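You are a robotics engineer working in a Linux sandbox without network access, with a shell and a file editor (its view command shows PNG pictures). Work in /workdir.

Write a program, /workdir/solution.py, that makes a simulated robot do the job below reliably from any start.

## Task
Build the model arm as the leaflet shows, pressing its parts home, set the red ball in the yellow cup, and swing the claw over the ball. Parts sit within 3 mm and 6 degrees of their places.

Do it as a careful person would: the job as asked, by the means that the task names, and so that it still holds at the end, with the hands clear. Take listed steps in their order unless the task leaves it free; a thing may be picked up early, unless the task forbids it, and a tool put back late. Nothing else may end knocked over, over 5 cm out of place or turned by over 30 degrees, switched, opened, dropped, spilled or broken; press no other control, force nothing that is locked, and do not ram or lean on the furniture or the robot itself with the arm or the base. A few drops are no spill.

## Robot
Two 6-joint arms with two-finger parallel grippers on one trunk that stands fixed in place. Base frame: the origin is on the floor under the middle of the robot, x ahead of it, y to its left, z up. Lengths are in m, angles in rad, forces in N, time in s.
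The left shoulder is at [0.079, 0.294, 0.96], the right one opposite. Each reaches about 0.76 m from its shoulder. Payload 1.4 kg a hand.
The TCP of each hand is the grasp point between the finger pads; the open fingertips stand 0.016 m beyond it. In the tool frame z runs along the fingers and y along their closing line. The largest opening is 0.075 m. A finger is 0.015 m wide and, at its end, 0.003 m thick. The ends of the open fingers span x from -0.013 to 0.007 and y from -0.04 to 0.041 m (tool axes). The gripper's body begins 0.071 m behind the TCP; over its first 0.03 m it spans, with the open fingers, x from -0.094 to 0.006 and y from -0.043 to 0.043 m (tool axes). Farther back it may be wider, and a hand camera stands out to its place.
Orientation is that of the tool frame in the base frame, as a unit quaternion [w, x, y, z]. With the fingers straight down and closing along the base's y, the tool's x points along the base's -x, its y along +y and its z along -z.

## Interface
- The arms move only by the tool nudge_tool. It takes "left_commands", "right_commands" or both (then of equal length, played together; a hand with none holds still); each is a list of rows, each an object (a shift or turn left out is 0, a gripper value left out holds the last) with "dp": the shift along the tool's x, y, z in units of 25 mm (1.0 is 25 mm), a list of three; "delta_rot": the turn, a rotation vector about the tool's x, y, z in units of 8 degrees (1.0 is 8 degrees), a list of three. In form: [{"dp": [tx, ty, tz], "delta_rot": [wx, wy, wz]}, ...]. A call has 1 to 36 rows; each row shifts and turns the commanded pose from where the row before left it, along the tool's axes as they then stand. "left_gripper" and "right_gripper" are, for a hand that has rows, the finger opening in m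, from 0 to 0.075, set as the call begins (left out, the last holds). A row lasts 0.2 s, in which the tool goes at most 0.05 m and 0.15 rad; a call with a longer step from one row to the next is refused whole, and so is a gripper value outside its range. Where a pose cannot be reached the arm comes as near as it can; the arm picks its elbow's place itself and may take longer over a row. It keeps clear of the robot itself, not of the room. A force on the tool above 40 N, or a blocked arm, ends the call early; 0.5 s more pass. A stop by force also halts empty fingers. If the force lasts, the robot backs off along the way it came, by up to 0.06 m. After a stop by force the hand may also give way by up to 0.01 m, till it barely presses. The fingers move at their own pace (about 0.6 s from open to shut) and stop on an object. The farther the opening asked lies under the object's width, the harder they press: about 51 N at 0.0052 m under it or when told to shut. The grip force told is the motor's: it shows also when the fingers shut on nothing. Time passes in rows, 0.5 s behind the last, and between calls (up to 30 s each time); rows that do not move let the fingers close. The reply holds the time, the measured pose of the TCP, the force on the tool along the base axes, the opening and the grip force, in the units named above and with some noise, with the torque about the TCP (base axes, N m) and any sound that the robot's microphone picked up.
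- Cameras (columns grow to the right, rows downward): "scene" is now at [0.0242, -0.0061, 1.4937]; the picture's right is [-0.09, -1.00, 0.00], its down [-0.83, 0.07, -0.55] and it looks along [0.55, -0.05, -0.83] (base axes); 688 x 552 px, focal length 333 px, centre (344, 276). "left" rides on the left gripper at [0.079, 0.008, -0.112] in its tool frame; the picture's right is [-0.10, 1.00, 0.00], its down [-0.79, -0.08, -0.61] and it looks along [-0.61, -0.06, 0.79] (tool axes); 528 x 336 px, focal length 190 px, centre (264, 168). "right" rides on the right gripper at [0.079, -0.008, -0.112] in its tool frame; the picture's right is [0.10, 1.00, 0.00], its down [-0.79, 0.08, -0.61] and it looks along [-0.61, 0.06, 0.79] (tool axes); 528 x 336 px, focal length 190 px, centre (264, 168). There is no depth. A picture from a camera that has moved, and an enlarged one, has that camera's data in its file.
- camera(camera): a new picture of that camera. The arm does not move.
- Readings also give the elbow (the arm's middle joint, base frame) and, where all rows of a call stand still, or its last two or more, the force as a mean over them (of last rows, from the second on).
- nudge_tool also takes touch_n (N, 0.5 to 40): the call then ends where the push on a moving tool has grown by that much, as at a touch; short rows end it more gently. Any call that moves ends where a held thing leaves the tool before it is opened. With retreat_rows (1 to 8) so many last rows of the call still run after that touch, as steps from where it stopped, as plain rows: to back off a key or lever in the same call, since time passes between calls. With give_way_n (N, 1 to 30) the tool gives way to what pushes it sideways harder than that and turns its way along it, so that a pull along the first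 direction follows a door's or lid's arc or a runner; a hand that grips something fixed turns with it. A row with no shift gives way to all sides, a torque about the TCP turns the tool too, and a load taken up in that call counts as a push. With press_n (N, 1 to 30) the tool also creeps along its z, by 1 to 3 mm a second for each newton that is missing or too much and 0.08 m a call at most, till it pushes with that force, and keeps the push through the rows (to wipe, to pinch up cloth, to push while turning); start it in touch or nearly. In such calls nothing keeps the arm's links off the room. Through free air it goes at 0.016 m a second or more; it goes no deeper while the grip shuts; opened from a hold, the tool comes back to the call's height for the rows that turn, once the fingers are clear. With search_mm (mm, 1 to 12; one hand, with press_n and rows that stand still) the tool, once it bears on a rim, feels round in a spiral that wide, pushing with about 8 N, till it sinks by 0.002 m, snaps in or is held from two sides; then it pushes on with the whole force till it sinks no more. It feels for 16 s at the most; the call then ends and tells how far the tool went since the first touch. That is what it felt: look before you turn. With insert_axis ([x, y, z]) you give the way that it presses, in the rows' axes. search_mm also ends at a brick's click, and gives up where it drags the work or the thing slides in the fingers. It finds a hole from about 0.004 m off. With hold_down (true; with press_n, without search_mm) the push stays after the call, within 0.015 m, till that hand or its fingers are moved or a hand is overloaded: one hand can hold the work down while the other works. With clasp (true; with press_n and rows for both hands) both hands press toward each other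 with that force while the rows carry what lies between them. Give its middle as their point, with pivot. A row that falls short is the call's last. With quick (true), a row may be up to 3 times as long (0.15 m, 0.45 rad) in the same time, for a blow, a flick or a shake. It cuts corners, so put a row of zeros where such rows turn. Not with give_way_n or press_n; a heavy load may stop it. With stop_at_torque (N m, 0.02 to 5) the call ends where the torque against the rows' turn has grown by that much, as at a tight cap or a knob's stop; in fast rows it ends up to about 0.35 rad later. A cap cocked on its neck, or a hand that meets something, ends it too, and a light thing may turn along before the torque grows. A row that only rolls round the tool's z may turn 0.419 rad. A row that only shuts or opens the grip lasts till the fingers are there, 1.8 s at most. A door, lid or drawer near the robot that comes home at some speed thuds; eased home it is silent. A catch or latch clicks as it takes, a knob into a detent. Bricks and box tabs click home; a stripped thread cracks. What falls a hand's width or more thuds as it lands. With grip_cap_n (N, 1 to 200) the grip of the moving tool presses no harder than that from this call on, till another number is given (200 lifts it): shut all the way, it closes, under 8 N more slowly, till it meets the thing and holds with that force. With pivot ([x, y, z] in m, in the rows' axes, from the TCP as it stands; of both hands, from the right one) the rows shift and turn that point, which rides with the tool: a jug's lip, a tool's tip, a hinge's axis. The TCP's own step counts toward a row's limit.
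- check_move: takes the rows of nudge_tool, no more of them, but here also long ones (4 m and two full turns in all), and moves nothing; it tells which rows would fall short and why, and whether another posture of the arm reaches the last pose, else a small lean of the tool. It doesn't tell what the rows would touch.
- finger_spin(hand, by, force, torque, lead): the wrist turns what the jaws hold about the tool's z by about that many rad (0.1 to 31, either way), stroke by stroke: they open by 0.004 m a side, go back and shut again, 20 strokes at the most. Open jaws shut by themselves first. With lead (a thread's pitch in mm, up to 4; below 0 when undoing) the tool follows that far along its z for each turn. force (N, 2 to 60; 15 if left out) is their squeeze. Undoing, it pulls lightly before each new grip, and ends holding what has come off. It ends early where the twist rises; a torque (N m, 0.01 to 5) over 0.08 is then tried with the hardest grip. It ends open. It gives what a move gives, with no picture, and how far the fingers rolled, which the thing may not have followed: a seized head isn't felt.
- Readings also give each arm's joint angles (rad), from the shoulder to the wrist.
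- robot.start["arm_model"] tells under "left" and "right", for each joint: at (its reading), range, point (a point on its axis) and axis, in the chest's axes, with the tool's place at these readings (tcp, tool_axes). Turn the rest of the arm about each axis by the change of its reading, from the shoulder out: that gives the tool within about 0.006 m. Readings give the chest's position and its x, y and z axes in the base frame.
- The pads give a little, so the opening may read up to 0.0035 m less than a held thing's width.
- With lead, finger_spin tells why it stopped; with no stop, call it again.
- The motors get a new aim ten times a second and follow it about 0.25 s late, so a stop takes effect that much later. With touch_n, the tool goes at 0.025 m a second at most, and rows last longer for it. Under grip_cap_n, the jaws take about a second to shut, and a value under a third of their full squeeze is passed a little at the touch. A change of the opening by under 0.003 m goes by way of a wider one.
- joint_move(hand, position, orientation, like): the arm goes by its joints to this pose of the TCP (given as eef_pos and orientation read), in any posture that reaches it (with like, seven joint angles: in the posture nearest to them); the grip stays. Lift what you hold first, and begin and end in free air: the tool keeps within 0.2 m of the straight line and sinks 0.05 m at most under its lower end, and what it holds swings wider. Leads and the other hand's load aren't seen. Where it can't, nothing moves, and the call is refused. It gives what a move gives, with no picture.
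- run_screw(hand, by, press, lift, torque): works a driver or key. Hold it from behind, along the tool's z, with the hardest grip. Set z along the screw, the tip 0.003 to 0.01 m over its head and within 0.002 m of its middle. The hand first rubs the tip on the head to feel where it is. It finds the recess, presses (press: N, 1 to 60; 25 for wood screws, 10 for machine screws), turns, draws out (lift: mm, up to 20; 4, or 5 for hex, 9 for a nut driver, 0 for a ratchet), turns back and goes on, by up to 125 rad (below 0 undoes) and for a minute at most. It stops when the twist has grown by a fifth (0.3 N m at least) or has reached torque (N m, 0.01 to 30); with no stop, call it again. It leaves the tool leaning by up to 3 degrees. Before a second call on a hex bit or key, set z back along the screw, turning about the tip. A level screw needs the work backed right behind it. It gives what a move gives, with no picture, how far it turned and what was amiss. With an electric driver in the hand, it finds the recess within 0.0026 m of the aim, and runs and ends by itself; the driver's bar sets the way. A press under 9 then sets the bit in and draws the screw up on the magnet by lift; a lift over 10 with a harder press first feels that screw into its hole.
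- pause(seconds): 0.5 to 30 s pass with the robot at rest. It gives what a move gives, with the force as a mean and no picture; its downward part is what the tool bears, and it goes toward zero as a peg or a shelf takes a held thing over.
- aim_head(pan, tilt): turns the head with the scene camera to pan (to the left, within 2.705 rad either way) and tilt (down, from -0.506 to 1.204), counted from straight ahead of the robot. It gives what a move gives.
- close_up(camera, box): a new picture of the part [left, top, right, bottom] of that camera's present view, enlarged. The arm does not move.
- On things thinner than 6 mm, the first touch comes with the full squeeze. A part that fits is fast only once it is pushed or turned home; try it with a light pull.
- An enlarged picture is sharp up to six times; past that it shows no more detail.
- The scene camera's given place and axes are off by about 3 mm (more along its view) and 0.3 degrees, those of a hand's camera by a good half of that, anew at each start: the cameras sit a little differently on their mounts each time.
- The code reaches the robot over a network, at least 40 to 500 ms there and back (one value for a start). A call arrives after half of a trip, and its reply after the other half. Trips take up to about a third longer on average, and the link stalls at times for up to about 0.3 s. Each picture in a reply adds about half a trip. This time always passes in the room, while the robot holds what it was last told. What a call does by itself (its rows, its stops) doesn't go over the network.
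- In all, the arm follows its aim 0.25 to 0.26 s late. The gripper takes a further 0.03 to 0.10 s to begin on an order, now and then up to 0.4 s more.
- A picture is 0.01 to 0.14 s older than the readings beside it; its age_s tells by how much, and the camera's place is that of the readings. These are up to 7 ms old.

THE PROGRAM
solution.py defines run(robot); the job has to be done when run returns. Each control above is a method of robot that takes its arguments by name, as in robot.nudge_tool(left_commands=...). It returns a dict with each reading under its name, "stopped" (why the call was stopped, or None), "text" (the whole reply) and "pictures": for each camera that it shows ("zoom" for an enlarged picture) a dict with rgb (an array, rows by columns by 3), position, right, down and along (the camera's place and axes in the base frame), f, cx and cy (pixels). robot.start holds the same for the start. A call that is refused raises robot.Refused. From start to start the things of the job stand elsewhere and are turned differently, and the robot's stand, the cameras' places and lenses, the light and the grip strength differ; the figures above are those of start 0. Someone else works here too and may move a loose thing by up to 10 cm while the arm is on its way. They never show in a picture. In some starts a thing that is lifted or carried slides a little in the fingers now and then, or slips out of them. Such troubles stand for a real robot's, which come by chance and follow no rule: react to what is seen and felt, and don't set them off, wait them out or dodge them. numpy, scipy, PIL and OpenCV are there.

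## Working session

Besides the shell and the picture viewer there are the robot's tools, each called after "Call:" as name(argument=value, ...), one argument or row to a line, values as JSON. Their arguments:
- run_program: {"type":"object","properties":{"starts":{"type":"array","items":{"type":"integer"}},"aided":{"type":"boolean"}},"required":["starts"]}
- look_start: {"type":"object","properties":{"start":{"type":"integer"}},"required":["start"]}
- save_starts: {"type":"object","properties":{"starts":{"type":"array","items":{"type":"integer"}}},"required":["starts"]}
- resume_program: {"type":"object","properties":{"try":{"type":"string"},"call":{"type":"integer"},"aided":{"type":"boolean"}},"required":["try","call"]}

Start 0 reads:
time: 0.0
left_eef_pos: [0.3494, 0.1874, 0.9621]
left_orientation: [0.006, 0.007, 1.0, -0.001]
left_force: [-1.1, 0.5, -0.3]
left_ft_torque: [0.01, -0.03, -0.01]
left_width: 0.075
left_grasp_force: 0.1
left_joint angles: [0.328, 0.297, 0.0, 1.552, 1.281, 1.573, 0.314]
left_elbow: [0.1517, 0.2696, 1.2117]
right_eef_pos: [0.3219, -0.0958, 0.963]
right_orientation: [0.011, -0.009, 1.0, -0.002]
right_force: [-0.1, 0.4, -0.5]
right_ft_torque: [-0.02, -0.02, 0.01]
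right_width: 0.075
right_grasp_force: 0.1
right_joint angles: [0.597, 0.356, 0.0, 1.468, 1.302, 1.585, 0.579]
right_elbow: [0.1528, -0.2387, 1.2058]
chest position: [0.0, 0.0002, 0.9598]
chest axes: [[1.0, -0.0002, 0.0], [0.0002, 1.0, 0.0], [0.0, 0.0, 1.0]]
head pan, tilt: [-0.087, 0.988]
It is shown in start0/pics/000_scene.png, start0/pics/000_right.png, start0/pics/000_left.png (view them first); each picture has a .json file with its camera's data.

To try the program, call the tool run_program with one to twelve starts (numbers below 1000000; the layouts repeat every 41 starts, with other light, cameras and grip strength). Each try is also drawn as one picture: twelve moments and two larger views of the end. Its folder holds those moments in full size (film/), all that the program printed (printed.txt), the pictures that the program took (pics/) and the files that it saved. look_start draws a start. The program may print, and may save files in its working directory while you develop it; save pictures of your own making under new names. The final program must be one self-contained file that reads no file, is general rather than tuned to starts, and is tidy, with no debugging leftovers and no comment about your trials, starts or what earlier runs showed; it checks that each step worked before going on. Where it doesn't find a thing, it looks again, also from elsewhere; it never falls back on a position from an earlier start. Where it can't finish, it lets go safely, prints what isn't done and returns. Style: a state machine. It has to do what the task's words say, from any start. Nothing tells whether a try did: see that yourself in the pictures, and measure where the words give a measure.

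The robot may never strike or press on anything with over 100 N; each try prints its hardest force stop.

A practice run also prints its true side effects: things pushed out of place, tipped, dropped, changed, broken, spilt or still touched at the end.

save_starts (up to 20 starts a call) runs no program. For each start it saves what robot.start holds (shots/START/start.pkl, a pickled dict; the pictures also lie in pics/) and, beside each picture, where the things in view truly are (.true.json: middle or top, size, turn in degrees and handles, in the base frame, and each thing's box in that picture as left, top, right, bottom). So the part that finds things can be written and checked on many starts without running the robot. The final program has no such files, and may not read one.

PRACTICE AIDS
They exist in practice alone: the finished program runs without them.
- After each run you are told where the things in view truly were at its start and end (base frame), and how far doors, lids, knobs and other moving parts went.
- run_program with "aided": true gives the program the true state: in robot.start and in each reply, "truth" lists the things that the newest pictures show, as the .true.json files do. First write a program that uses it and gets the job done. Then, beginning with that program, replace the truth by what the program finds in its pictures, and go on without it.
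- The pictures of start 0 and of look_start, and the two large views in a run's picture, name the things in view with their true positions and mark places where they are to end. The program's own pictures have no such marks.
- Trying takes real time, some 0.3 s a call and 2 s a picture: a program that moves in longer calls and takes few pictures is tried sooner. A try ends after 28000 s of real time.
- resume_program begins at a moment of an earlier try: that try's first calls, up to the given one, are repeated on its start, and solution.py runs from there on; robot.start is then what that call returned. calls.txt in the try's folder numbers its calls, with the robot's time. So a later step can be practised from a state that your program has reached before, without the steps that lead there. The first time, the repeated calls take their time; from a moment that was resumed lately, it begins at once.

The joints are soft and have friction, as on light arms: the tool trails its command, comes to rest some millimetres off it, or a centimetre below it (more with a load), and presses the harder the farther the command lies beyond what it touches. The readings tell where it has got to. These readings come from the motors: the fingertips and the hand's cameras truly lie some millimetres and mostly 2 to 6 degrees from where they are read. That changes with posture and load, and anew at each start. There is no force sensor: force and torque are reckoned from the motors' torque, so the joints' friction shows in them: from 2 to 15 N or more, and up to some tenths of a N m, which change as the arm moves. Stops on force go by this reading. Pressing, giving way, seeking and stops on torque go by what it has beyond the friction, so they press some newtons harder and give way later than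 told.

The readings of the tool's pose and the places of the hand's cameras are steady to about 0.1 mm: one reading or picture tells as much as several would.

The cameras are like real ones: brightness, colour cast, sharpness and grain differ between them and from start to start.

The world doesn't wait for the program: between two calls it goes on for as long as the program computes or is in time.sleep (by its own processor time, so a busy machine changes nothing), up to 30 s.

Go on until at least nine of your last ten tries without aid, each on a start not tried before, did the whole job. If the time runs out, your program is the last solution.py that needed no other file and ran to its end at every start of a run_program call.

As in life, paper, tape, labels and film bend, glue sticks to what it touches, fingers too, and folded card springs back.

```bash
cd /workdir; ls -laR . | head -50; cat start0/pics/*.json; nproc; free -g; python3 -c "import numpy, scipy, cv2, PIL; print(numpy.__version__, scipy.__version__, cv2.__version__, PIL.__version__)"; pip list 2>/dev/null
```

```text
.:
total 16
drwxr-xr-x  4 agent agent 4096 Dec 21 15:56 .
drwxr-xr-x 22 root  root  4096 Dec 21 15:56 ..
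drwxr-xr-x  2 agent agent 4096 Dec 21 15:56 pics
drwxr-xr-x  3 agent agent 4096 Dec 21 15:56 start0

./pics:
total 8
drwxr-xr-x 2 agent agent 4096 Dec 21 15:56 .
drwxr-xr-x 4 agent agent 4096 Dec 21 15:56 ..

./start0:
total 12
drwxr-xr-x 3 agent agent 4096 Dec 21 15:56 .
drwxr-xr-x 4 agent agent 4096 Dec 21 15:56 ..
drwxr-xr-x 2 agent agent 4096 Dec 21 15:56 pics

./start0/pics:
total 1064
drwxr-xr-x 2 agent agent   4096 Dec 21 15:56 .
drwxr-xr-x 3 agent agent   4096 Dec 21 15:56 ..
-rw-r--r-- 1 agent agent    199 Jan  1  1970 000_left.json
-rw-r--r-- 1 agent agent 260134 Jan  1  1970 000_left.png
-rw-r--r-- 1 agent agent    198 Jan  1  1970 000_right.json
-rw-r--r-- 1 agent agent 257745 Jan  1  1970 000_right.png
-rw-r--r-- 1 agent agent    199 Jan  1  1970 000_scene.json
-rw-r--r-- 1 agent agent 546052 Jan  1  1970 000_scene.png
{"position": [0.2689, 0.1972, 1.0737], "right": [0.1116, 0.9938, -0.0006], "down": [0.7785, -0.087, 0.6216], "along": [0.6177, -0.0699, -0.7834], "f": 190.5, "cx": 264.0, "cy": 168.0, "age_s": 0.112}{"position": [0.2419, -0.1032, 1.0745], "right": [-0.1146, 0.9934, -0.0061], "down": [0.7726, 0.093, 0.6281], "along": [0.6245, 0.0672, -0.7781], "f": 190.5, "cx": 264.0, "cy": 168.0, "age_s": 0.11}{"position": [0.0242, -0.0061, 1.4937], "right": [-0.0868, -0.9962, 0.0], "down": [-0.8314, 0.0724, -0.5509], "along": [0.5488, -0.0478, -0.8346], "f": 332.8, "cx": 344.0, "cy": 276.0, "age_s": 0.11}2
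               total        used        free      shared  buff/cache   available
Mem:               3           0           3           0           0           3
Swap:              0           0           0
2.3.5 1.16.1 4.12.0 12.3.0
```

View /workdir/start0/pics/000_scene.png

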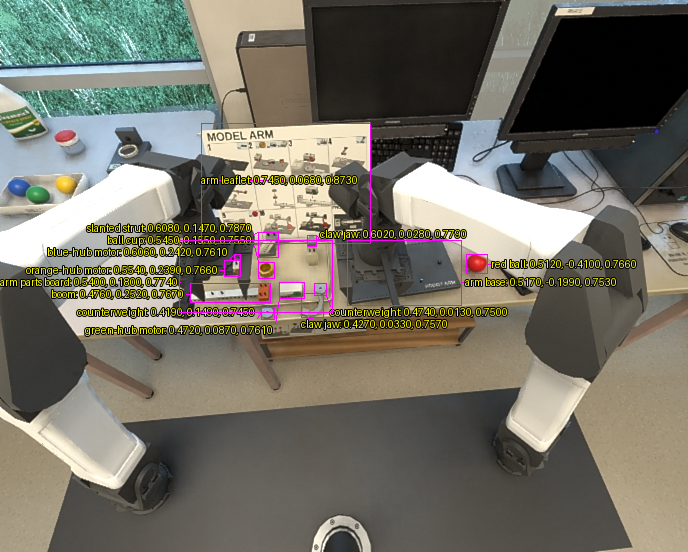

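View /workdir/start0/pics/000_right.png

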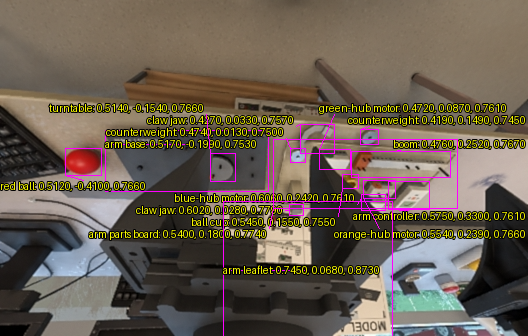

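View /workdir/start0/pics/000_left.png

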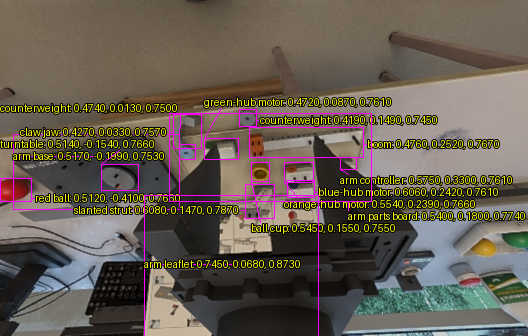

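Call:
save_starts(
  starts=[0,1,2,3,4,5,6,7,8,9,10,11,12,13,14,15,16,17,18,19],
)

```text
shots/0: start.pkl, pics/000_scene.true.json, pics/000_right.true.json, pics/000_left.true.json
shots/1: start.pkl, pics/000_scene.true.json, pics/000_right.true.json, pics/000_left.true.json
shots/2: start.pkl, pics/000_scene.true.json, pics/000_right.true.json, pics/000_left.true.json
shots/3: start.pkl, pics/000_scene.true.json, pics/000_right.true.json, pics/000_left.true.json
shots/4: start.pkl, pics/000_scene.true.json, pics/000_right.true.json, pics/000_left.true.json
shots/5: start.pkl, pics/000_scene.true.json, pics/000_right.true.json, pics/000_left.true.json
shots/6: start.pkl, pics/000_scene.true.json, pics/000_right.true.json, pics/000_left.true.json
shots/7: start.pkl, pics/000_scene.true.json, pics/000_right.true.json, pics/000_left.true.json
shots/8: start.pkl, pics/000_scene.true.json, pics/000_right.true.json, pics/000_left.true.json
shots/9: start.pkl, pics/000_scene.true.json, pics/000_right.true.json, pics/000_left.true.json
shots/10: start.pkl, pics/000_scene.true.json, pics/000_right.true.json, pics/000_left.true.json
shots/11: start.pkl, pics/000_scene.true.json, pics/000_right.true.json, pics/000_left.true.json
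shots/12: start.pkl, pics/000_scene.true.json, pics/000_right.true.json, pics/000_left.true.json
shots/13: start.pkl, pics/000_scene.true.json, pics/000_right.true.json, pics/000_left.true.json
shots/14: start.pkl, pics/000_scene.true.json, pics/000_right.true.json, pics/000_left.true.json
shots/15: start.pkl, pics/000_scene.true.json, pics/000_right.true.json, pics/000_left.true.json
shots/16: start.pkl, pics/000_scene.true.json, pics/000_right.true.json, pics/000_left.true.json
shots/17: start.pkl, pics/000_scene.true.json, pics/000_right.true.json, pics/000_left.true.json
shots/18: start.pkl, pics/000_scene.true.json, pics/000_right.true.json, pics/000_left.true.json
shots/19: start.pkl, pics/000_scene.true.json, pics/000_right.true.json, pics/000_left.true.json
```

Call:
look_start(
  start=1,
)

```text
time: 0.0
left_eef_pos: [0.3004, 0.3889, 0.958]
left_orientation: [-0.017, -0.008, 1.0, 0.003]
left_force: [-0.3, 0.6, 0.7]
left_ft_torque: [0.01, 0.03, 0.05]
left_width: 0.075
left_grasp_force: 0.1
left_joint angles: [-0.297, 0.131, 0.0, 1.778, 1.262, 1.588, -0.281]
left_elbow: [0.1106, 0.3151, 1.2238]
right_eef_pos: [0.311, -0.3112, 0.9595]
right_orientation: [0.01, -0.011, 1.0, 0.005]
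right_force: [-0.3, -0.1, 1.0]
right_ft_torque: [0.0, -0.02, 0.02]
right_width: 0.0752
right_grasp_force: 0.1
right_joint angles: [-0.04, 0.075, 0.0, 1.827, 1.222, 1.56, -0.065]
right_elbow: [0.0981, -0.3015, 1.2227]
chest position: [-0.0001, -0.0, 0.9598]
chest axes: [[1.0, -0.0002, 0.0], [0.0002, 1.0, 0.0], [0.0, 0.0, 1.0]]
head pan, tilt: [-0.307, 1.052]
pictures: runs/002_start1/pics/000_scene.png, runs/002_start1/pics/000_right.png, runs/002_start1/pics/000_left.png
```

```bash
cd /workdir; ls -R shots/0 runs; cat shots/0/pics/000_scene.true.json; echo; python3 -c "
import pickle, pprint
d=pickle.load(open('shots/0/start.pkl','rb'))
for k,v in d.items():
    if k=='pictures':
        for c,p in v.items(): print(c,{a:(b if a!='rgb' else b.shape) for a,b in p.items()})
    else: print(k); pprint.pprint(v)
"
```

```text
runs:
002_start1

runs/002_start1:
pics

runs/002_start1/pics:
000_left.json
000_left.png
000_right.json
000_right.png
000_scene.json
000_scene.png

shots/0:
pics
start.pkl

shots/0/pics:
000_left.json
000_left.png
000_left.true.json
000_right.json
000_right.png
000_right.true.json
000_scene.json
000_scene.png
000_scene.true.json
{"time_s": 0.0, "things": [{"name": "arm base", "centre": [0.517, -0.199, 0.753], "size": [0.3, 0.16, 0.026], "yaw": -85.0, "tilt": 0, "foot_top_z": [0.74, 0.766], "box": [347, 240, 461, 305]}, {"name": "counterweight", "centre": [0.419, 0.149, 0.745], "size": [0.03, 0.029, 0.011], "yaw": 146.0, "tilt": 0, "foot_top_z": [0.74, 0.751], "box": [261, 307, 274, 319]}, {"name": "claw jaw", "centre": [0.602, 0.028, 0.779], "size": [0.024, 0.046, 0.067], "yaw": -90.0, "tilt": 2, "foot_top_z": [0.745, 0.814], "box": [307, 235, 316, 246]}, {"name": "counterweight", "centre": [0.474, 0.013, 0.75], "size": [0.03, 0.029, 0.011], "yaw": -90.0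, "tilt": 0, "foot_top_z": [0.745, 0.756], "box": [314, 283, 326, 295]}, {"name": "claw jaw", "centre": [0.427, 0.033, 0.757], "size": [0.024, 0.046, 0.067], "yaw": 38.0, "tilt": 102, "foot_top_z": [0.732, 0.781], "box": [301, 293, 323, 317]}, {"name": "red ball", "centre": [0.512, -0.41, 0.766], "size": [0.052, 0.052, 0.052], "yaw": -107.0, "tilt": 27, "foot_top_z": [0.727, 0.805], "box": [466, 254, 487, 273]}, {"name": "arm controller", "centre": [0.575, 0.33, 0.761], "size": [0.048, 0.076, 0.032], "yaw": -90.0, "tilt": 0, "foot_top_z": [0.745, 0.777]}, {"name": "blue-hub motor", "centre": [0.606, 0.242, 0.761], "size": [0.06, 0.028, 0.032], "yaw": -90.0, "tilt": 0, "foot_top_z": [0.745, 0.777], "box": [234, 254, 240, 260]}, {"name": "ball cup", "centre": [0.545, 0.155, 0.755], "size": [0.04, 0.04, 0.02], "yaw": -90.0, "tilt": 0, "foot_top_z": [0.745, 0.765], "box": [258, 262, 274, 278]}, {"name": "orange-hub motor", "centre": [0.554, 0.239, 0.766], "size": [0.06, 0.028, 0.042], "yaw": -90.0, "tilt": 0, "foot_top_z": [0.745, 0.787], "box": [224, 260, 240, 276]}, {"name": "slanted strut", "centre": [0.608, 0.147, 0.787], "size": [0.065, 0.024, 0.085], "yaw": -90.0, "tilt": 0, "foot_top_z": [0.745, 0.83], "box": [258, 232, 278, 257]}, {"name": "boom", "centre": [0.476, 0.252, 0.767], "size": [0.214, 0.044, 0.044], "yaw": -90.0, "tilt": 0, "foot_top_z": [0.745, 0.789], "box": [190, 283, 270, 302]}, {"name": "green-hub motor", "centre": [0.472, 0.087, 0.761], "size": [0.06, 0.028, 0.032], "yaw": -90.0, "tilt": 0, "foot_top_z": [0.745, 0.777], "box": [279, 282, 304, 298]}, {"name": "turntable", "centre": [0.514, -0.154, 0.766], "moves": "turns", "axis": [0.0, 0.0, -1.0], "pivot": [0.514, -0.154, 0.756], "now": 0.0, "shut_open": [0.0, 100.0]}, {"name": "arm parts board", "centre":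 [0.54, 0.18, 0.774], "size": [0.39, 0.2, 0.068], "yaw": -90.0, "tilt": 0, "foot_top_z": [0.74, 0.808], "box": [179, 240, 332, 312]}, {"name": "arm leaflet", "centre": [0.745, 0.068, 0.873], "size": [0.42, 0.193, 0.265], "yaw": -90.0, "tilt": 0, "foot_top_z": [0.74, 1.005], "box": [201, 123, 370, 243]}]}
stopped
None
text
('time: 0.0\n'
 'left_eef_pos: [0.3494, 0.1874, 0.9621]\n'
 'left_orientation: [0.006, 0.007, 1.0, -0.001]\n'
 'left_force: [-1.1, 0.5, -0.3]\n'
 'left_ft_torque: [0.01, -0.03, -0.01]\n'
 'left_width: 0.075\n'
 'left_grasp_force: 0.1\n'
 'left_joint angles: [0.328, 0.297, 0.0, 1.552, 1.281, 1.573, 0.314]\n'
 'left_elbow: [0.1517, 0.2696, 1.2117]\n'
 'right_eef_pos: [0.3219, -0.0958, 0.963]\n'
 'right_orientation: [0.011, -0.009, 1.0, -0.002]\n'
 'right_force: [-0.1, 0.4, -0.5]\n'
 'right_ft_torque: [-0.02, -0.02, 0.01]\n'
 'right_width: 0.075\n'
 'right_grasp_force: 0.1\n'
 'right_joint angles: [0.597, 0.356, 0.0, 1.468, 1.302, 1.585, 0.579]\n'
 'right_elbow: [0.1528, -0.2387, 1.2058]\n'
 'chest position: [0.0, 0.0002, 0.9598]\n'
 'chest axes: [[1.0, -0.0002, 0.0], [0.0002, 1.0, 0.0], [0.0, 0.0, 1.0]]\n'
 'head pan, tilt: [-0.087, 0.988]')
time
0.0
left_eef_pos
[0.3494, 0.1874, 0.9621]
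left_orientation
[0.006, 0.007, 1.0, -0.001]
left_force
[-1.1, 0.5, -0.3]
left_ft_torque
[0.01, -0.03, -0.01]
left_width
0.075
left_grasp_force
0.1
left_joint angles
[0.328, 0.297, 0.0, 1.552, 1.281, 1.573, 0.314]
left_elbow
[0.1517, 0.2696, 1.2117]
right_eef_pos
[0.3219, -0.0958, 0.963]
right_orientation
[0.011, -0.009, 1.0, -0.002]
right_force
[-0.1, 0.4, -0.5]
right_ft_torque
[-0.02, -0.02, 0.01]
right_width
0.075
right_grasp_force
0.1
right_joint angles
[0.597, 0.356, 0.0, 1.468, 1.302, 1.585, 0.579]
right_elbow
[0.1528, -0.2387, 1.2058]
chest position
[0.0, 0.0002, 0.9598]
chest axes
[[1.0, -0.0002, 0.0], [0.0002, 1.0, 0.0], [0.0, 0.0, 1.0]]
head pan, tilt
[-0.087, 0.988]
scene {'position': array([ 0.0242, -0.0061,  1.4937]), 'right': array([-0.0868, -0.9962,  0.    ]), 'down': array([-0.8314,  0.0724, -0.5509]), 'along': array([ 0.5488, -0.0478, -0.8346]), 'f': 332.8, 'cx': 344.0, 'cy': 276.0, 'age_s': 0.11, 'rgb': (552, 688, 3)}
right {'position': array([ 0.2419, -0.1032,  1.0745]), 'right': array([-0.1146,  0.9934, -0.0061]), 'down': array([0.7726, 0.093 , 0.6281]), 'along': array([ 0.6245,  0.0672, -0.7781]), 'f': 190.5, 'cx': 264.0, 'cy': 168.0, 'age_s': 0.11, 'rgb': (336, 528, 3)}
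left {'position': array([0.2689, 0.1972, 1.0737]), 'right': array([ 1.116e-01,  9.938e-01, -6.000e-04]), 'down': array([ 0.7785, -0.087 ,  0.6216]), 'along': array([ 0.6177, -0.0699, -0.7834]), 'f': 190.5, 'cx': 264.0, 'cy': 168.0, 'age_s': 0.112, 'rgb': (336, 528, 3)}
arm_model
{'left': {'at': [0.32882, 0.29671, 0.0, 1.5516, 1.28142, 1.57307, 0.31486],
          'axis': [[0.0, 0.0, -1.0],
                   [0.3229, 0.9464, 0.0],
                   [0.0, 0.0, 0.0],
                   [0.3229, 0.9464, 0.0],
                   [0.3229, 0.9464, 0.0],
                   [0.9464, -0.3229, 0.0119],
                   [-0.012, 0.0017, 0.9999]],
          'point': [[0.06, 0.3, -0.0409],
                    [0.0789, 0.2935, 0.0],
                    [0.0789, 0.2935, 0.0],
                    [0.152, 0.2686, 0.2525],
                    [0.3905, 0.1872, 0.243],
                    [0.4288, 0.1742, 0.1695],
                    [0.3918, 0.1869, 0.1338]],
          'range': [[-2.58309, 3.01942],
                    [-1.53589, 2.05949],
                    [0.0, 0.0],
                    [0.03491, 3.05433],
                    [-1.53589, 1.53589],
                    [0.03491, 3.10669],
                    [-2.05949, 2.05949]],
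          'slides': [False, False, False, False, False, False, False],
          'tcp': [0.3494, 0.1873, 0.0022],
          'tool_axes': [[-0.9998, 0.0139, -0.0121],
                        [0.0139, 0.9999, -0.0015],
                        [0.012, -0.0017, -0.9999]]},
 'right': {'at': [0.59725, 0.35692, 0.0, 1.46712, 1.30149, 1.58528, 0.5798],
           'axis': [[0.0, 0.0, 1.0],
                    [-0.5624, 0.8269, 0.0],
                    [0.0, 0.0, 0.0],
                    [-0.5624, 0.8269, 0.0],
                    [-0.5624, 0.8269, 0.0],
                    [-0.8268, -0.5623, -0.0161],
                    [0.0215, -0.003, -0.9998]],
           'point': [[0.06, -0.3, -0.0409],
                     [0.0765, -0.2887, 0.0],
                     [0.0765, -0.2887, 0.0],
                     [0.1528, -0.2369, 0.2474],
                     [0.3613, -0.095, 0.2441],
                     [0.395, -0.0721, 0.1707],
                     [0.3631, -0.0945, 0.1348]],
           'range': [[-2.58309, 3.01942],
                     [-1.53589, 2.05949],
                     [0.0, 0.0],
                     [0.03491, 3.05433],
                     [-1.53589, 1.53589],
                     [0.03491, 3.10669],
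                     [-2.05949, 2.05949]],
           'slides': [False, False, False, False, False, False, False],
           'tcp': [0.3219, -0.0956, 0.0029],
           'tool_axes': [[-0.9996, -0.0173, -0.0214],
                         [-0.0173, 0.9998, -0.0033],
                         [0.0215, -0.003, -0.9998]]}}
```

View /workdir/runs/002_start1/pics/000_scene.png

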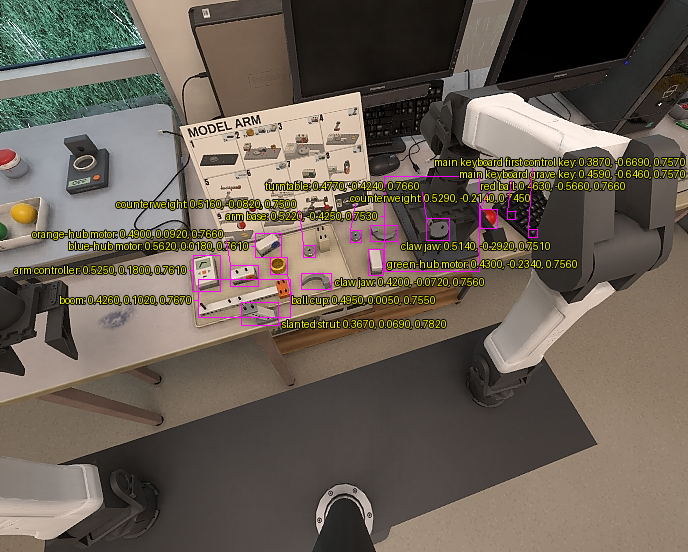

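```bash
cd /workdir; cat > tab.py <<'E'
import json,glob,sys
for s in map(int,sys.argv[1:]):
    seen={}
    for c in ['scene','left','right']:
        for t in json.load(open(f'shots/{s}/pics/000_{c}.true.json'))['things']:
            seen[(t['name'],tuple(t['centre']))]=t
    print('== start',s)
    for k in sorted(seen):
        t=seen[k]
        if 'keyboard' in t['name']: continue
        print('  %-18s'%t['name'],t['centre'],t.get('yaw'),t.get('tilt'),t.get('now',''), t.get('size') if s==0 else '')
E
python3 tab.py 0 1 2 3 4 5
cat > solution.py <<'E'
import numpy as np
from scipy.spatial.transform import Rotation as R
def run(robot):
    s=robot.start
    r=robot.joint_move(hand='left',position=[0.25,0.5,1.0],orientation=[0,0,1,0])
    print(r['text'])
    r=robot.joint_move(hand='right',position=[0.25,-0.5,1.0],orientation=[0,0,1,0])
    print(r['text'])
    r=robot.aim_head(pan=0.09,tilt=0.72)
    print(r['text']); print(r.keys(), r['pictures'].keys())
    r=robot.camera(camera='scene')
    p=r['pictures']['scene']
    def proj(X):
        d=np.array(X)-p['position']; z=d@p['along']
        return p['cx']+p['f']*(d@p['right'])/z, p['cy']+p['f']*(d@p['down'])/z
    u,v=proj([0.745,0.068,0.873])
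    u=int(u);v=int(v)
    r=robot.close_up(camera='scene',box=[u-90,v-70,u+90,v+70]); print(r['text'], r['pictures']['zoom']['rgb'].shape)
    for du in (-42,42):
        for dv in (-28,28):
            r=robot.close_up(camera='scene',box=[u+du-45,v+dv-35,u+du+45,v+dv+35]); print(r['text'], r['pictures']['zoom']['rgb'].shape)
    r=robot.aim_head(pan=0.0,tilt=0.95)
    r=robot.camera(camera='scene')
    p=r['pictures']['scene']
    for X in ([0.54,0.27,0.76],[0.52,0.08,0.76],[0.517,-0.199,0.753]):
        u,v=map(int,proj(X))
        r=robot.close_up(camera='scene',box=[u-57,v-46,u+57,v+46])
E
```

```text
== start 0
  arm base           [0.517, -0.199, 0.753] -85.0 0  [0.3, 0.16, 0.026]
  arm controller     [0.575, 0.33, 0.761] -90.0 0  [0.048, 0.076, 0.032]
  arm leaflet        [0.745, 0.068, 0.873] -90.0 0  [0.42, 0.193, 0.265]
  arm parts board    [0.54, 0.18, 0.774] -90.0 0  [0.39, 0.2, 0.068]
  ball cup           [0.545, 0.155, 0.755] -90.0 0  [0.04, 0.04, 0.02]
  blue-hub motor     [0.606, 0.242, 0.761] -90.0 0  [0.06, 0.028, 0.032]
  boom               [0.476, 0.252, 0.767] -90.0 0  [0.214, 0.044, 0.044]
  claw jaw           [0.427, 0.033, 0.757] 38.0 102  [0.024, 0.046, 0.067]
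  claw jaw           [0.602, 0.028, 0.779] -90.0 2  [0.024, 0.046, 0.067]
  counterweight      [0.419, 0.149, 0.745] 146.0 0  [0.03, 0.029, 0.011]
  counterweight      [0.474, 0.013, 0.75] -90.0 0  [0.03, 0.029, 0.011]
  green-hub motor    [0.472, 0.087, 0.761] -90.0 0  [0.06, 0.028, 0.032]
  orange-hub motor   [0.554, 0.239, 0.766] -90.0 0  [0.06, 0.028, 0.042]
  red ball           [0.512, -0.41, 0.766] -107.0 27  [0.052, 0.052, 0.052]
  slanted strut      [0.608, 0.147, 0.787] -90.0 0  [0.065, 0.024, 0.085]
  turntable          [0.514, -0.154, 0.766] None None 0.0 None
== start 1
  arm base           [0.522, -0.425, 0.753] -2.0 0  
  arm controller     [0.525, 0.18, 0.761] -90.0 0  
  ball cup           [0.495, 0.005, 0.755] -90.0 0  
  blue-hub motor     [0.562, 0.018, 0.761] -69.0 0  
  boom               [0.426, 0.102, 0.767] -90.0 0  
  claw jaw           [0.42, -0.072, 0.756] -175.0 89  
  claw jaw           [0.514, -0.292, 0.751] 6.0 89  
  counterweight      [0.516, -0.082, 0.75] -72.0 0  
  counterweight      [0.529, -0.214, 0.745] -162.0 0  
  green-hub motor    [0.43, -0.234, 0.756] 168.0 0  
  orange-hub motor   [0.49, 0.092, 0.766] -90.0 0  
  red ball           [0.463, -0.566, 0.766] -107.0 27  
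  slanted strut      [0.367, 0.069, 0.782] 89.0 0  
  turntable          [0.477, -0.424, 0.766] None None 0.0 
== start 2
  arm base           [0.512, -0.297, 0.753] -92.0 0  
  arm controller     [0.575, 0.23, 0.761] -90.0 0  
  arm parts board    [0.54, 0.08, 0.774] -90.0 0  
  ball cup           [0.545, 0.055, 0.755] -90.0 0  
  blue-hub motor     [0.724, 0.21, 0.763] 178.0 13  
  boom               [0.476, 0.152, 0.767] -90.0 0  
  claw jaw           [0.602, -0.072, 0.779] -90.0 2  
  claw jaw           [0.654, -0.324, 0.751] -170.0 89  
  counterweight      [0.419, -0.052, 0.745] 21.0 0  
  counterweight      [0.594, -0.024, 0.75] 47.0 0  
  green-hub motor    [0.514, -0.015, 0.761] -131.0 0  
  orange-hub motor   [0.54, 0.142, 0.766] -90.0 0  
  red ball           [0.593, -0.517, 0.766] -97.0 27  
  slanted strut      [0.608, 0.047, 0.787] -90.0 0  
  turntable          [0.514, -0.252, 0.766] None None 0.0 
== start 3
  arm base           [0.397, -0.301, 0.753] -88.0 0  
  arm controller     [0.425, 0.23, 0.761] -90.0 0  
  arm leaflet        [0.595, -0.032, 0.873] -90.0 0  
  arm parts board    [0.39, 0.08, 0.774] -90.0 0  
  ball cup           [0.336, -0.077, 0.755] -17.0 0  
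  blue-hub motor     [0.456, 0.142, 0.761] -90.0 0  
  boom               [0.326, 0.152, 0.767] -90.0 0  
  claw jaw           [0.439, -0.021, 0.756] -174.0 89  
  claw jaw           [0.452, -0.072, 0.779] -90.0 2  
  counterweight      [0.258, 0.045, 0.745] 39.0 0  
  counterweight      [0.349, 0.01, 0.75] 15.0 0  
  green-hub motor    [0.276, -0.287, 0.756] -99.0 0  
  orange-hub motor   [0.407, 0.135, 0.766] -81.0 0  
  red ball           [0.404, -0.518, 0.766] -89.0 27  
  slanted strut      [0.458, 0.047, 0.787] -90.0 0  
  turntable          [0.395, -0.256, 0.766] None None 0.0 
== start 4
  arm base           [0.509, -0.244, 0.753] 89.0 0  
  arm controller     [0.575, 0.28, 0.761] -90.0 0  
  arm parts board    [0.54, 0.13, 0.774] -90.0 0  
  ball cup           [0.545, 0.105, 0.755] -90.0 0  
  blue-hub motor     [0.602, 0.213, 0.761] 26.0 0  
  boom               [0.476, 0.202, 0.767] -90.0 0  
  claw jaw           [0.55, -0.022, 0.779] 90.0 2  
  claw jaw           [0.602, -0.022, 0.779] -90.0 2  
  counterweight      [0.403, 0.084, 0.745] 144.0 0  
  counterweight      [0.474, -0.037, 0.75] -90.0 0  
  green-hub motor    [0.472, 0.037, 0.761] -90.0 0  
  orange-hub motor   [0.54, 0.192, 0.766] -90.0 0  
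  red ball           [0.563, -0.464, 0.766] -112.0 27  
  slanted strut      [0.607, 0.087, 0.787] 105.0 0  
  turntable          [0.509, -0.289, 0.766] None None 0.0 
== start 5
  arm base           [0.435, -0.2, 0.753] -90.0 0  
  arm controller     [0.475, 0.33, 0.761] -90.0 0  
  arm leaflet        [0.645, 0.068, 0.873] -90.0 0  
  arm parts board    [0.44, 0.18, 0.774] -90.0 0  
  ball cup           [0.445, 0.155, 0.755] -90.0 0  
  blue-hub motor     [0.506, 0.242, 0.761] -90.0 0  
  boom               [0.376, 0.252, 0.767] -90.0 0  
  claw jaw           [0.303, -0.068, 0.748] -6.0 76  
  claw jaw           [0.561, -0.317, 0.751] -27.0 89  
  counterweight      [0.455, 0.08, 0.75] 148.0 0  
  counterweight      [0.562, 0.356, 0.745] -103.0 0  
  green-hub motor    [0.372, 0.053, 0.761] 121.0 0  
  orange-hub motor   [0.44, 0.242, 0.766] -90.0 0  
  red ball           [0.471, -0.4, 0.766] -107.0 27  
  slanted strut      [0.508, 0.147, 0.787] -90.0 0  
  turntable          [0.435, -0.155, 0.766] None None 0.0 
```

Call:
run_program(
  starts=[0],
)

```text
start 0: the program ran to its end; ended at 9 s after 14 calls; force stops 0; side effects: none; picture: runs/003_start0/film.png
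truly, at the start (base frame, m): arm base middle [0.517, -0.199, 0.753], turned -85.0 degrees; counterweight middle [0.419, 0.149, 0.745], turned 146.0 degrees; claw jaw middle [0.602, 0.028, 0.779], turned -90.0 degrees; counterweight middle [0.474, 0.013, 0.75], turned -90.0 degrees; claw jaw middle [0.427, 0.033, 0.757], turned 38.0 degrees; red ball middle [0.512, -0.41, 0.766], turned -107.0 degrees; arm controller middle [0.575, 0.33, 0.761], turned -90.0 degrees; blue-hub motor middle [0.606, 0.242, 0.761], turned -90.0 degrees; ball cup middle [0.545, 0.155, 0.755], turned -90.0 degrees; orange-hub motor middle [0.554, 0.239, 0.766], turned -90.0 degrees; slanted strut middle [0.608, 0.147, 0.787], turned -90.0 degrees; boom middle [0.476, 0.252, 0.767], turned -90.0 degrees; green-hub motor middle [0.472, 0.087, 0.761], turned -90.0 degrees; turntable middle [0.514, -0.154, 0.766], turned to 0.0 degrees (shut 0.0, open 100.0); arm parts board middle [0.54, 0.18, 0.774], turned -90.0 degrees; arm leaflet middle [0.745, 0.068, 0.873], turned -90.0 degrees
truly, at the end (base frame, m): arm base middle [0.517, -0.199, 0.753], turned -85.0 degrees; counterweight middle [0.419, 0.149, 0.745], turned 146.0 degrees; claw jaw middle [0.602, 0.028, 0.779], turned -90.0 degrees; counterweight middle [0.474, 0.013, 0.75], turned -90.0 degrees; claw jaw middle [0.427, 0.033, 0.757], turned 38.0 degrees; red ball middle [0.512, -0.41, 0.766], turned -107.0 degrees; arm controller middle [0.575, 0.33, 0.761], turned -90.0 degrees; blue-hub motor middle [0.606, 0.242, 0.761], turned -90.0 degrees; ball cup middle [0.545, 0.155, 0.755], turned -90.0 degrees; orange-hub motor middle [0.554, 0.239, 0.766], turned -90.0 degrees; slanted strut middle [0.608, 0.147, 0.787],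 turned -90.0 degrees; boom middle [0.476, 0.252, 0.767], turned -90.0 degrees; green-hub motor middle [0.472, 0.087, 0.761], turned -90.0 degrees; main keyboard first control key middle [0.437, -0.519, 0.757], slid to -0.0 (shut 0.0, open 0.004); main keyboard first system key middle [0.443, -0.542, 0.757], slid to -0.0 (shut 0.0, open 0.004); main keyboard first alt key middle [0.45, -0.565, 0.757], slid to -0.0 (shut 0.0, open 0.004)
truly, parts that move: turntable turns from 0 (shut) to 100 (open) degrees: 0 at the start, 0 to 0 on the way, 0 at the end; main keyboard first control key slides from 0 (shut) to 4 (open) mm: -0 at the start, -0 to -0 on the way, -0 at the end; main keyboard first shift key slides from 0 (shut) to 4 (open) mm: -0 at the start, -0 to -0 on the way, -0 at the end; main keyboard caps lock key slides from 0 (shut) to 4 (open) mm: -0 at the start, -0 to -0 on the way, -0 at the end; main keyboard first system key slides from 0 (shut) to 4 (open) mm: -0 at the start, -0 to -0 on the way, -0 at the end; main keyboard first alt key slides from 0 (shut) to 4 (open) mm: -0 at the start, -0 to -0 on the way, -0 at the end
-0.02, -0.03]
right_width: 0.075
right_grasp_force: 0.0
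right_joint angles: [0.599, 0.356, 0.0, 1.468, 1.302, 1.585, 0.579]
right_elbow: [0.1528, -0.2387, 1.2058]
chest position: [0.0, 0.0002, 0.9598]
chest axes: [[1.0, 0.0001, 0.0], [-0.0001, 1.0, 0.0], [0.0, 0.0, 1.0]]
head pan, tilt: [-0.087, 0.988]
time: 3.3
left_eef_pos: [0.2549, 0.5074, 0.9976]
left_orientation: [-0.001, -0.009, 1.0, 0.01]
left_force: [2.9, 2.5, 1.7]
left_ft_torque: [0.11, -0.01, 0.05]
left_width: 0.075
left_grasp_force: 0.2
left_joint angles: [-0.709, 0.162, 0.0, 1.58, 1.389, 1.587, -0.691]
left_elbow: [0.1094, 0.3408, 1.2186]
right_eef_pos: [0.2551, -0.5078, 0.9966]
right_orientation: [-0.003, 0.023, 1.0, -0.015]
right_force: [3.3, -2.9, 1.7]
right_ft_torque: [-0.14, -0.02, -0.03]
right_width: 0.075
right_grasp_force: 0.0
right_joint angles: [-0.705, 0.164, 0.0, 1.583, 1.381, 1.599, -0.66]
right_elbow: [0.1079, -0.3411, 1.2214]
chest position: [0.0, 0.0002, 0.9598]
chest axes: [[1.0, -0.0002, 0.0], [0.0002, 1.0, 0.0], [0.0, 0.0, 1.0]]
head pan, tilt: [-0.087, 0.988]
time: 4.6
left_eef_pos: [0.2547, 0.5074, 0.9976]
left_orientation: [-0.001, -0.009, 1.0, 0.01]
left_force: [3.9, 3.5, 1.4]
left_ft_torque: [0.12, -0.03, 0.07]
left_width: 0.075
left_grasp_force: 0.1
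left_joint angles: [-0.709, 0.162, 0.0, 1.581, 1.389, 1.587, -0.691]
left_elbow: [0.1089, 0.3404, 1.2238]
right_eef_pos: [0.2543, -0.5083, 0.9964]
right_orientation: [-0.004, 0.007, 1.0, -0.011]
right_force: [3.9, -3.0, 1.3]
right_ft_torque: [-0.1, -0.02, -0.07]
right_width: 0.075
right_grasp_force: 0.2
right_joint angles: [-0.709, 0.164, 0.0, 1.583, 1.384, 1.593, -0.695]
right_elbow: [0.1079, -0.3411, 1.2214]
chest position: [0.0, 0.0002, 0.9598]
chest axes: [[1.0, 0.0, 0.0], [0.0, 1.0, 0.0], [0.0, 0.0, 1.0]]
head pan, tilt: [0.091, 0.723]
dict_keys(['stopped', 'text', 'time', 'left_eef_pos', 'left_orientation', 'left_force', 'left_ft_torque', 'left_width', 'left_grasp_force', 'left_joint angles', 'left_elbow', 'right_eef_pos', 'right_orientation', 'right_force', 'right_ft_torque', 'right_width', 'right_grasp_force', 'right_joint angles', 'right_elbow', 'chest position', 'chest axes', 'head pan, tilt', 'pictures']) dict_keys([])
3.82 times; it has an f, cx and cy of its own (552, 688, 3)
7.65 times; it has an f, cx and cy of its own (552, 688, 3)
7.65 times; it has an f, cx and cy of its own (552, 688, 3)
7.65 times; it has an f, cx and cy of its own (552, 688, 3)
7.65 times; it has an f, cx and cy of its own (552, 688, 3)
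```

```bash
cd /workdir; ls -R runs/003_start0; cat runs/003_start0/calls.txt; cat runs/003_start0/pics/*zoom*.json
```

```text
runs/003_start0:
calls.txt
film
film.png
pics
printed.txt
solution.py

runs/003_start0/film:
00_0s.png
01_0s.png
02_5s.png
03_5s.png
04_5s.png
05_5s.png
06_8s.png
07_8s.png
08_8s.png
09_8s.png
10_9s.png
11_9s.png

runs/003_start0/pics:
000_left.json
000_left.png
000_right.json
000_right.png
000_scene.json
000_scene.png
004_scene.json
004_scene.png
005_zoom.json
005_zoom.png
006_zoom.json
006_zoom.png
007_zoom.json
007_zoom.png
008_zoom.json
008_zoom.png
009_zoom.json
009_zoom.png
011_scene.json
011_scene.png
012_zoom.json
012_zoom.png
013_zoom.json
013_zoom.png
014_zoom.json
014_zoom.png
1 1.5 s joint_move
2 3.3 s joint_move
3 4.6 s aim_head
4 4.8 s camera
5 5.2 s close_up
6 5.6 s close_up
7 5.9 s close_up
8 6.2 s close_up
9 6.5 s close_up
10 8.0 s aim_head
11 8.2 s camera
12 8.5 s close_up
13 8.8 s close_up
14 9.2 s close_up
{"position": [0.0377, 0.0076, 1.5142], "right": [0.09, -0.9959, 0.0], "down": [-0.6588, -0.0596, -0.75], "along": [0.7469, 0.0675, -0.6615], "f": 1272.2, "cx": 340.2, "cy": 264.5, "age_s": 0.116}{"position": [0.0377, 0.0076, 1.5142], "right": [0.09, -0.9959, 0.0], "down": [-0.6588, -0.0596, -0.75], "along": [0.7469, 0.0675, -0.6615], "f": 2544.4, "cx": 657.4, "cy": 467.1, "age_s": 0.114}{"position": [0.0377, 0.0076, 1.5142], "right": [0.09, -0.9959, 0.0], "down": [-0.6588, -0.0596, -0.75], "along": [0.7469, 0.0675, -0.6615], "f": 2544.4, "cx": 657.4, "cy": 39.0, "age_s": 0.092}{"position": [0.0377, 0.0076, 1.5142], "right": [0.09, -0.9959, 0.0], "down": [-0.6588, -0.0596, -0.75], "along": [0.7469, 0.0675, -0.6615], "f": 2544.4, "cx": 15.3, "cy": 467.1, "age_s": 0.103}{"position": [0.0377, 0.0076, 1.5142], "right": [0.09,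 -0.9959, 0.0], "down": [-0.6588, -0.0596, -0.75], "along": [0.7469, 0.0675, -0.6615], "f": 2544.4, "cx": 15.3, "cy": 39.0, "age_s": 0.094}{"position": [0.0268, -0.0001, 1.4965], "right": [-0.0016, -1.0, 0.0], "down": [-0.8128, 0.0013, -0.5826], "along": [0.5826, -0.001, -0.8128], "f": 1997.1, "cx": 950.0, "cy": 252.0, "age_s": 0.11}{"position": [0.0268, -0.0001, 1.4965], "right": [-0.0016, -1.0, 0.0], "down": [-0.8128, 0.0013, -0.5826], "along": [0.5826, -0.001, -0.8128], "f": 1997.1, "cx": 530.0, "cy": 216.0, "age_s": 0.121}{"position": [0.0268, -0.0001, 1.4965], "right": [-0.0016, -1.0, 0.0], "down": [-0.8128, 0.0013, -0.5826], "along": [0.5826, -0.001, -0.8128], "f": 1997.1, "cx": -100.0, "cy": 204.0, "age_s": 0.108}
```

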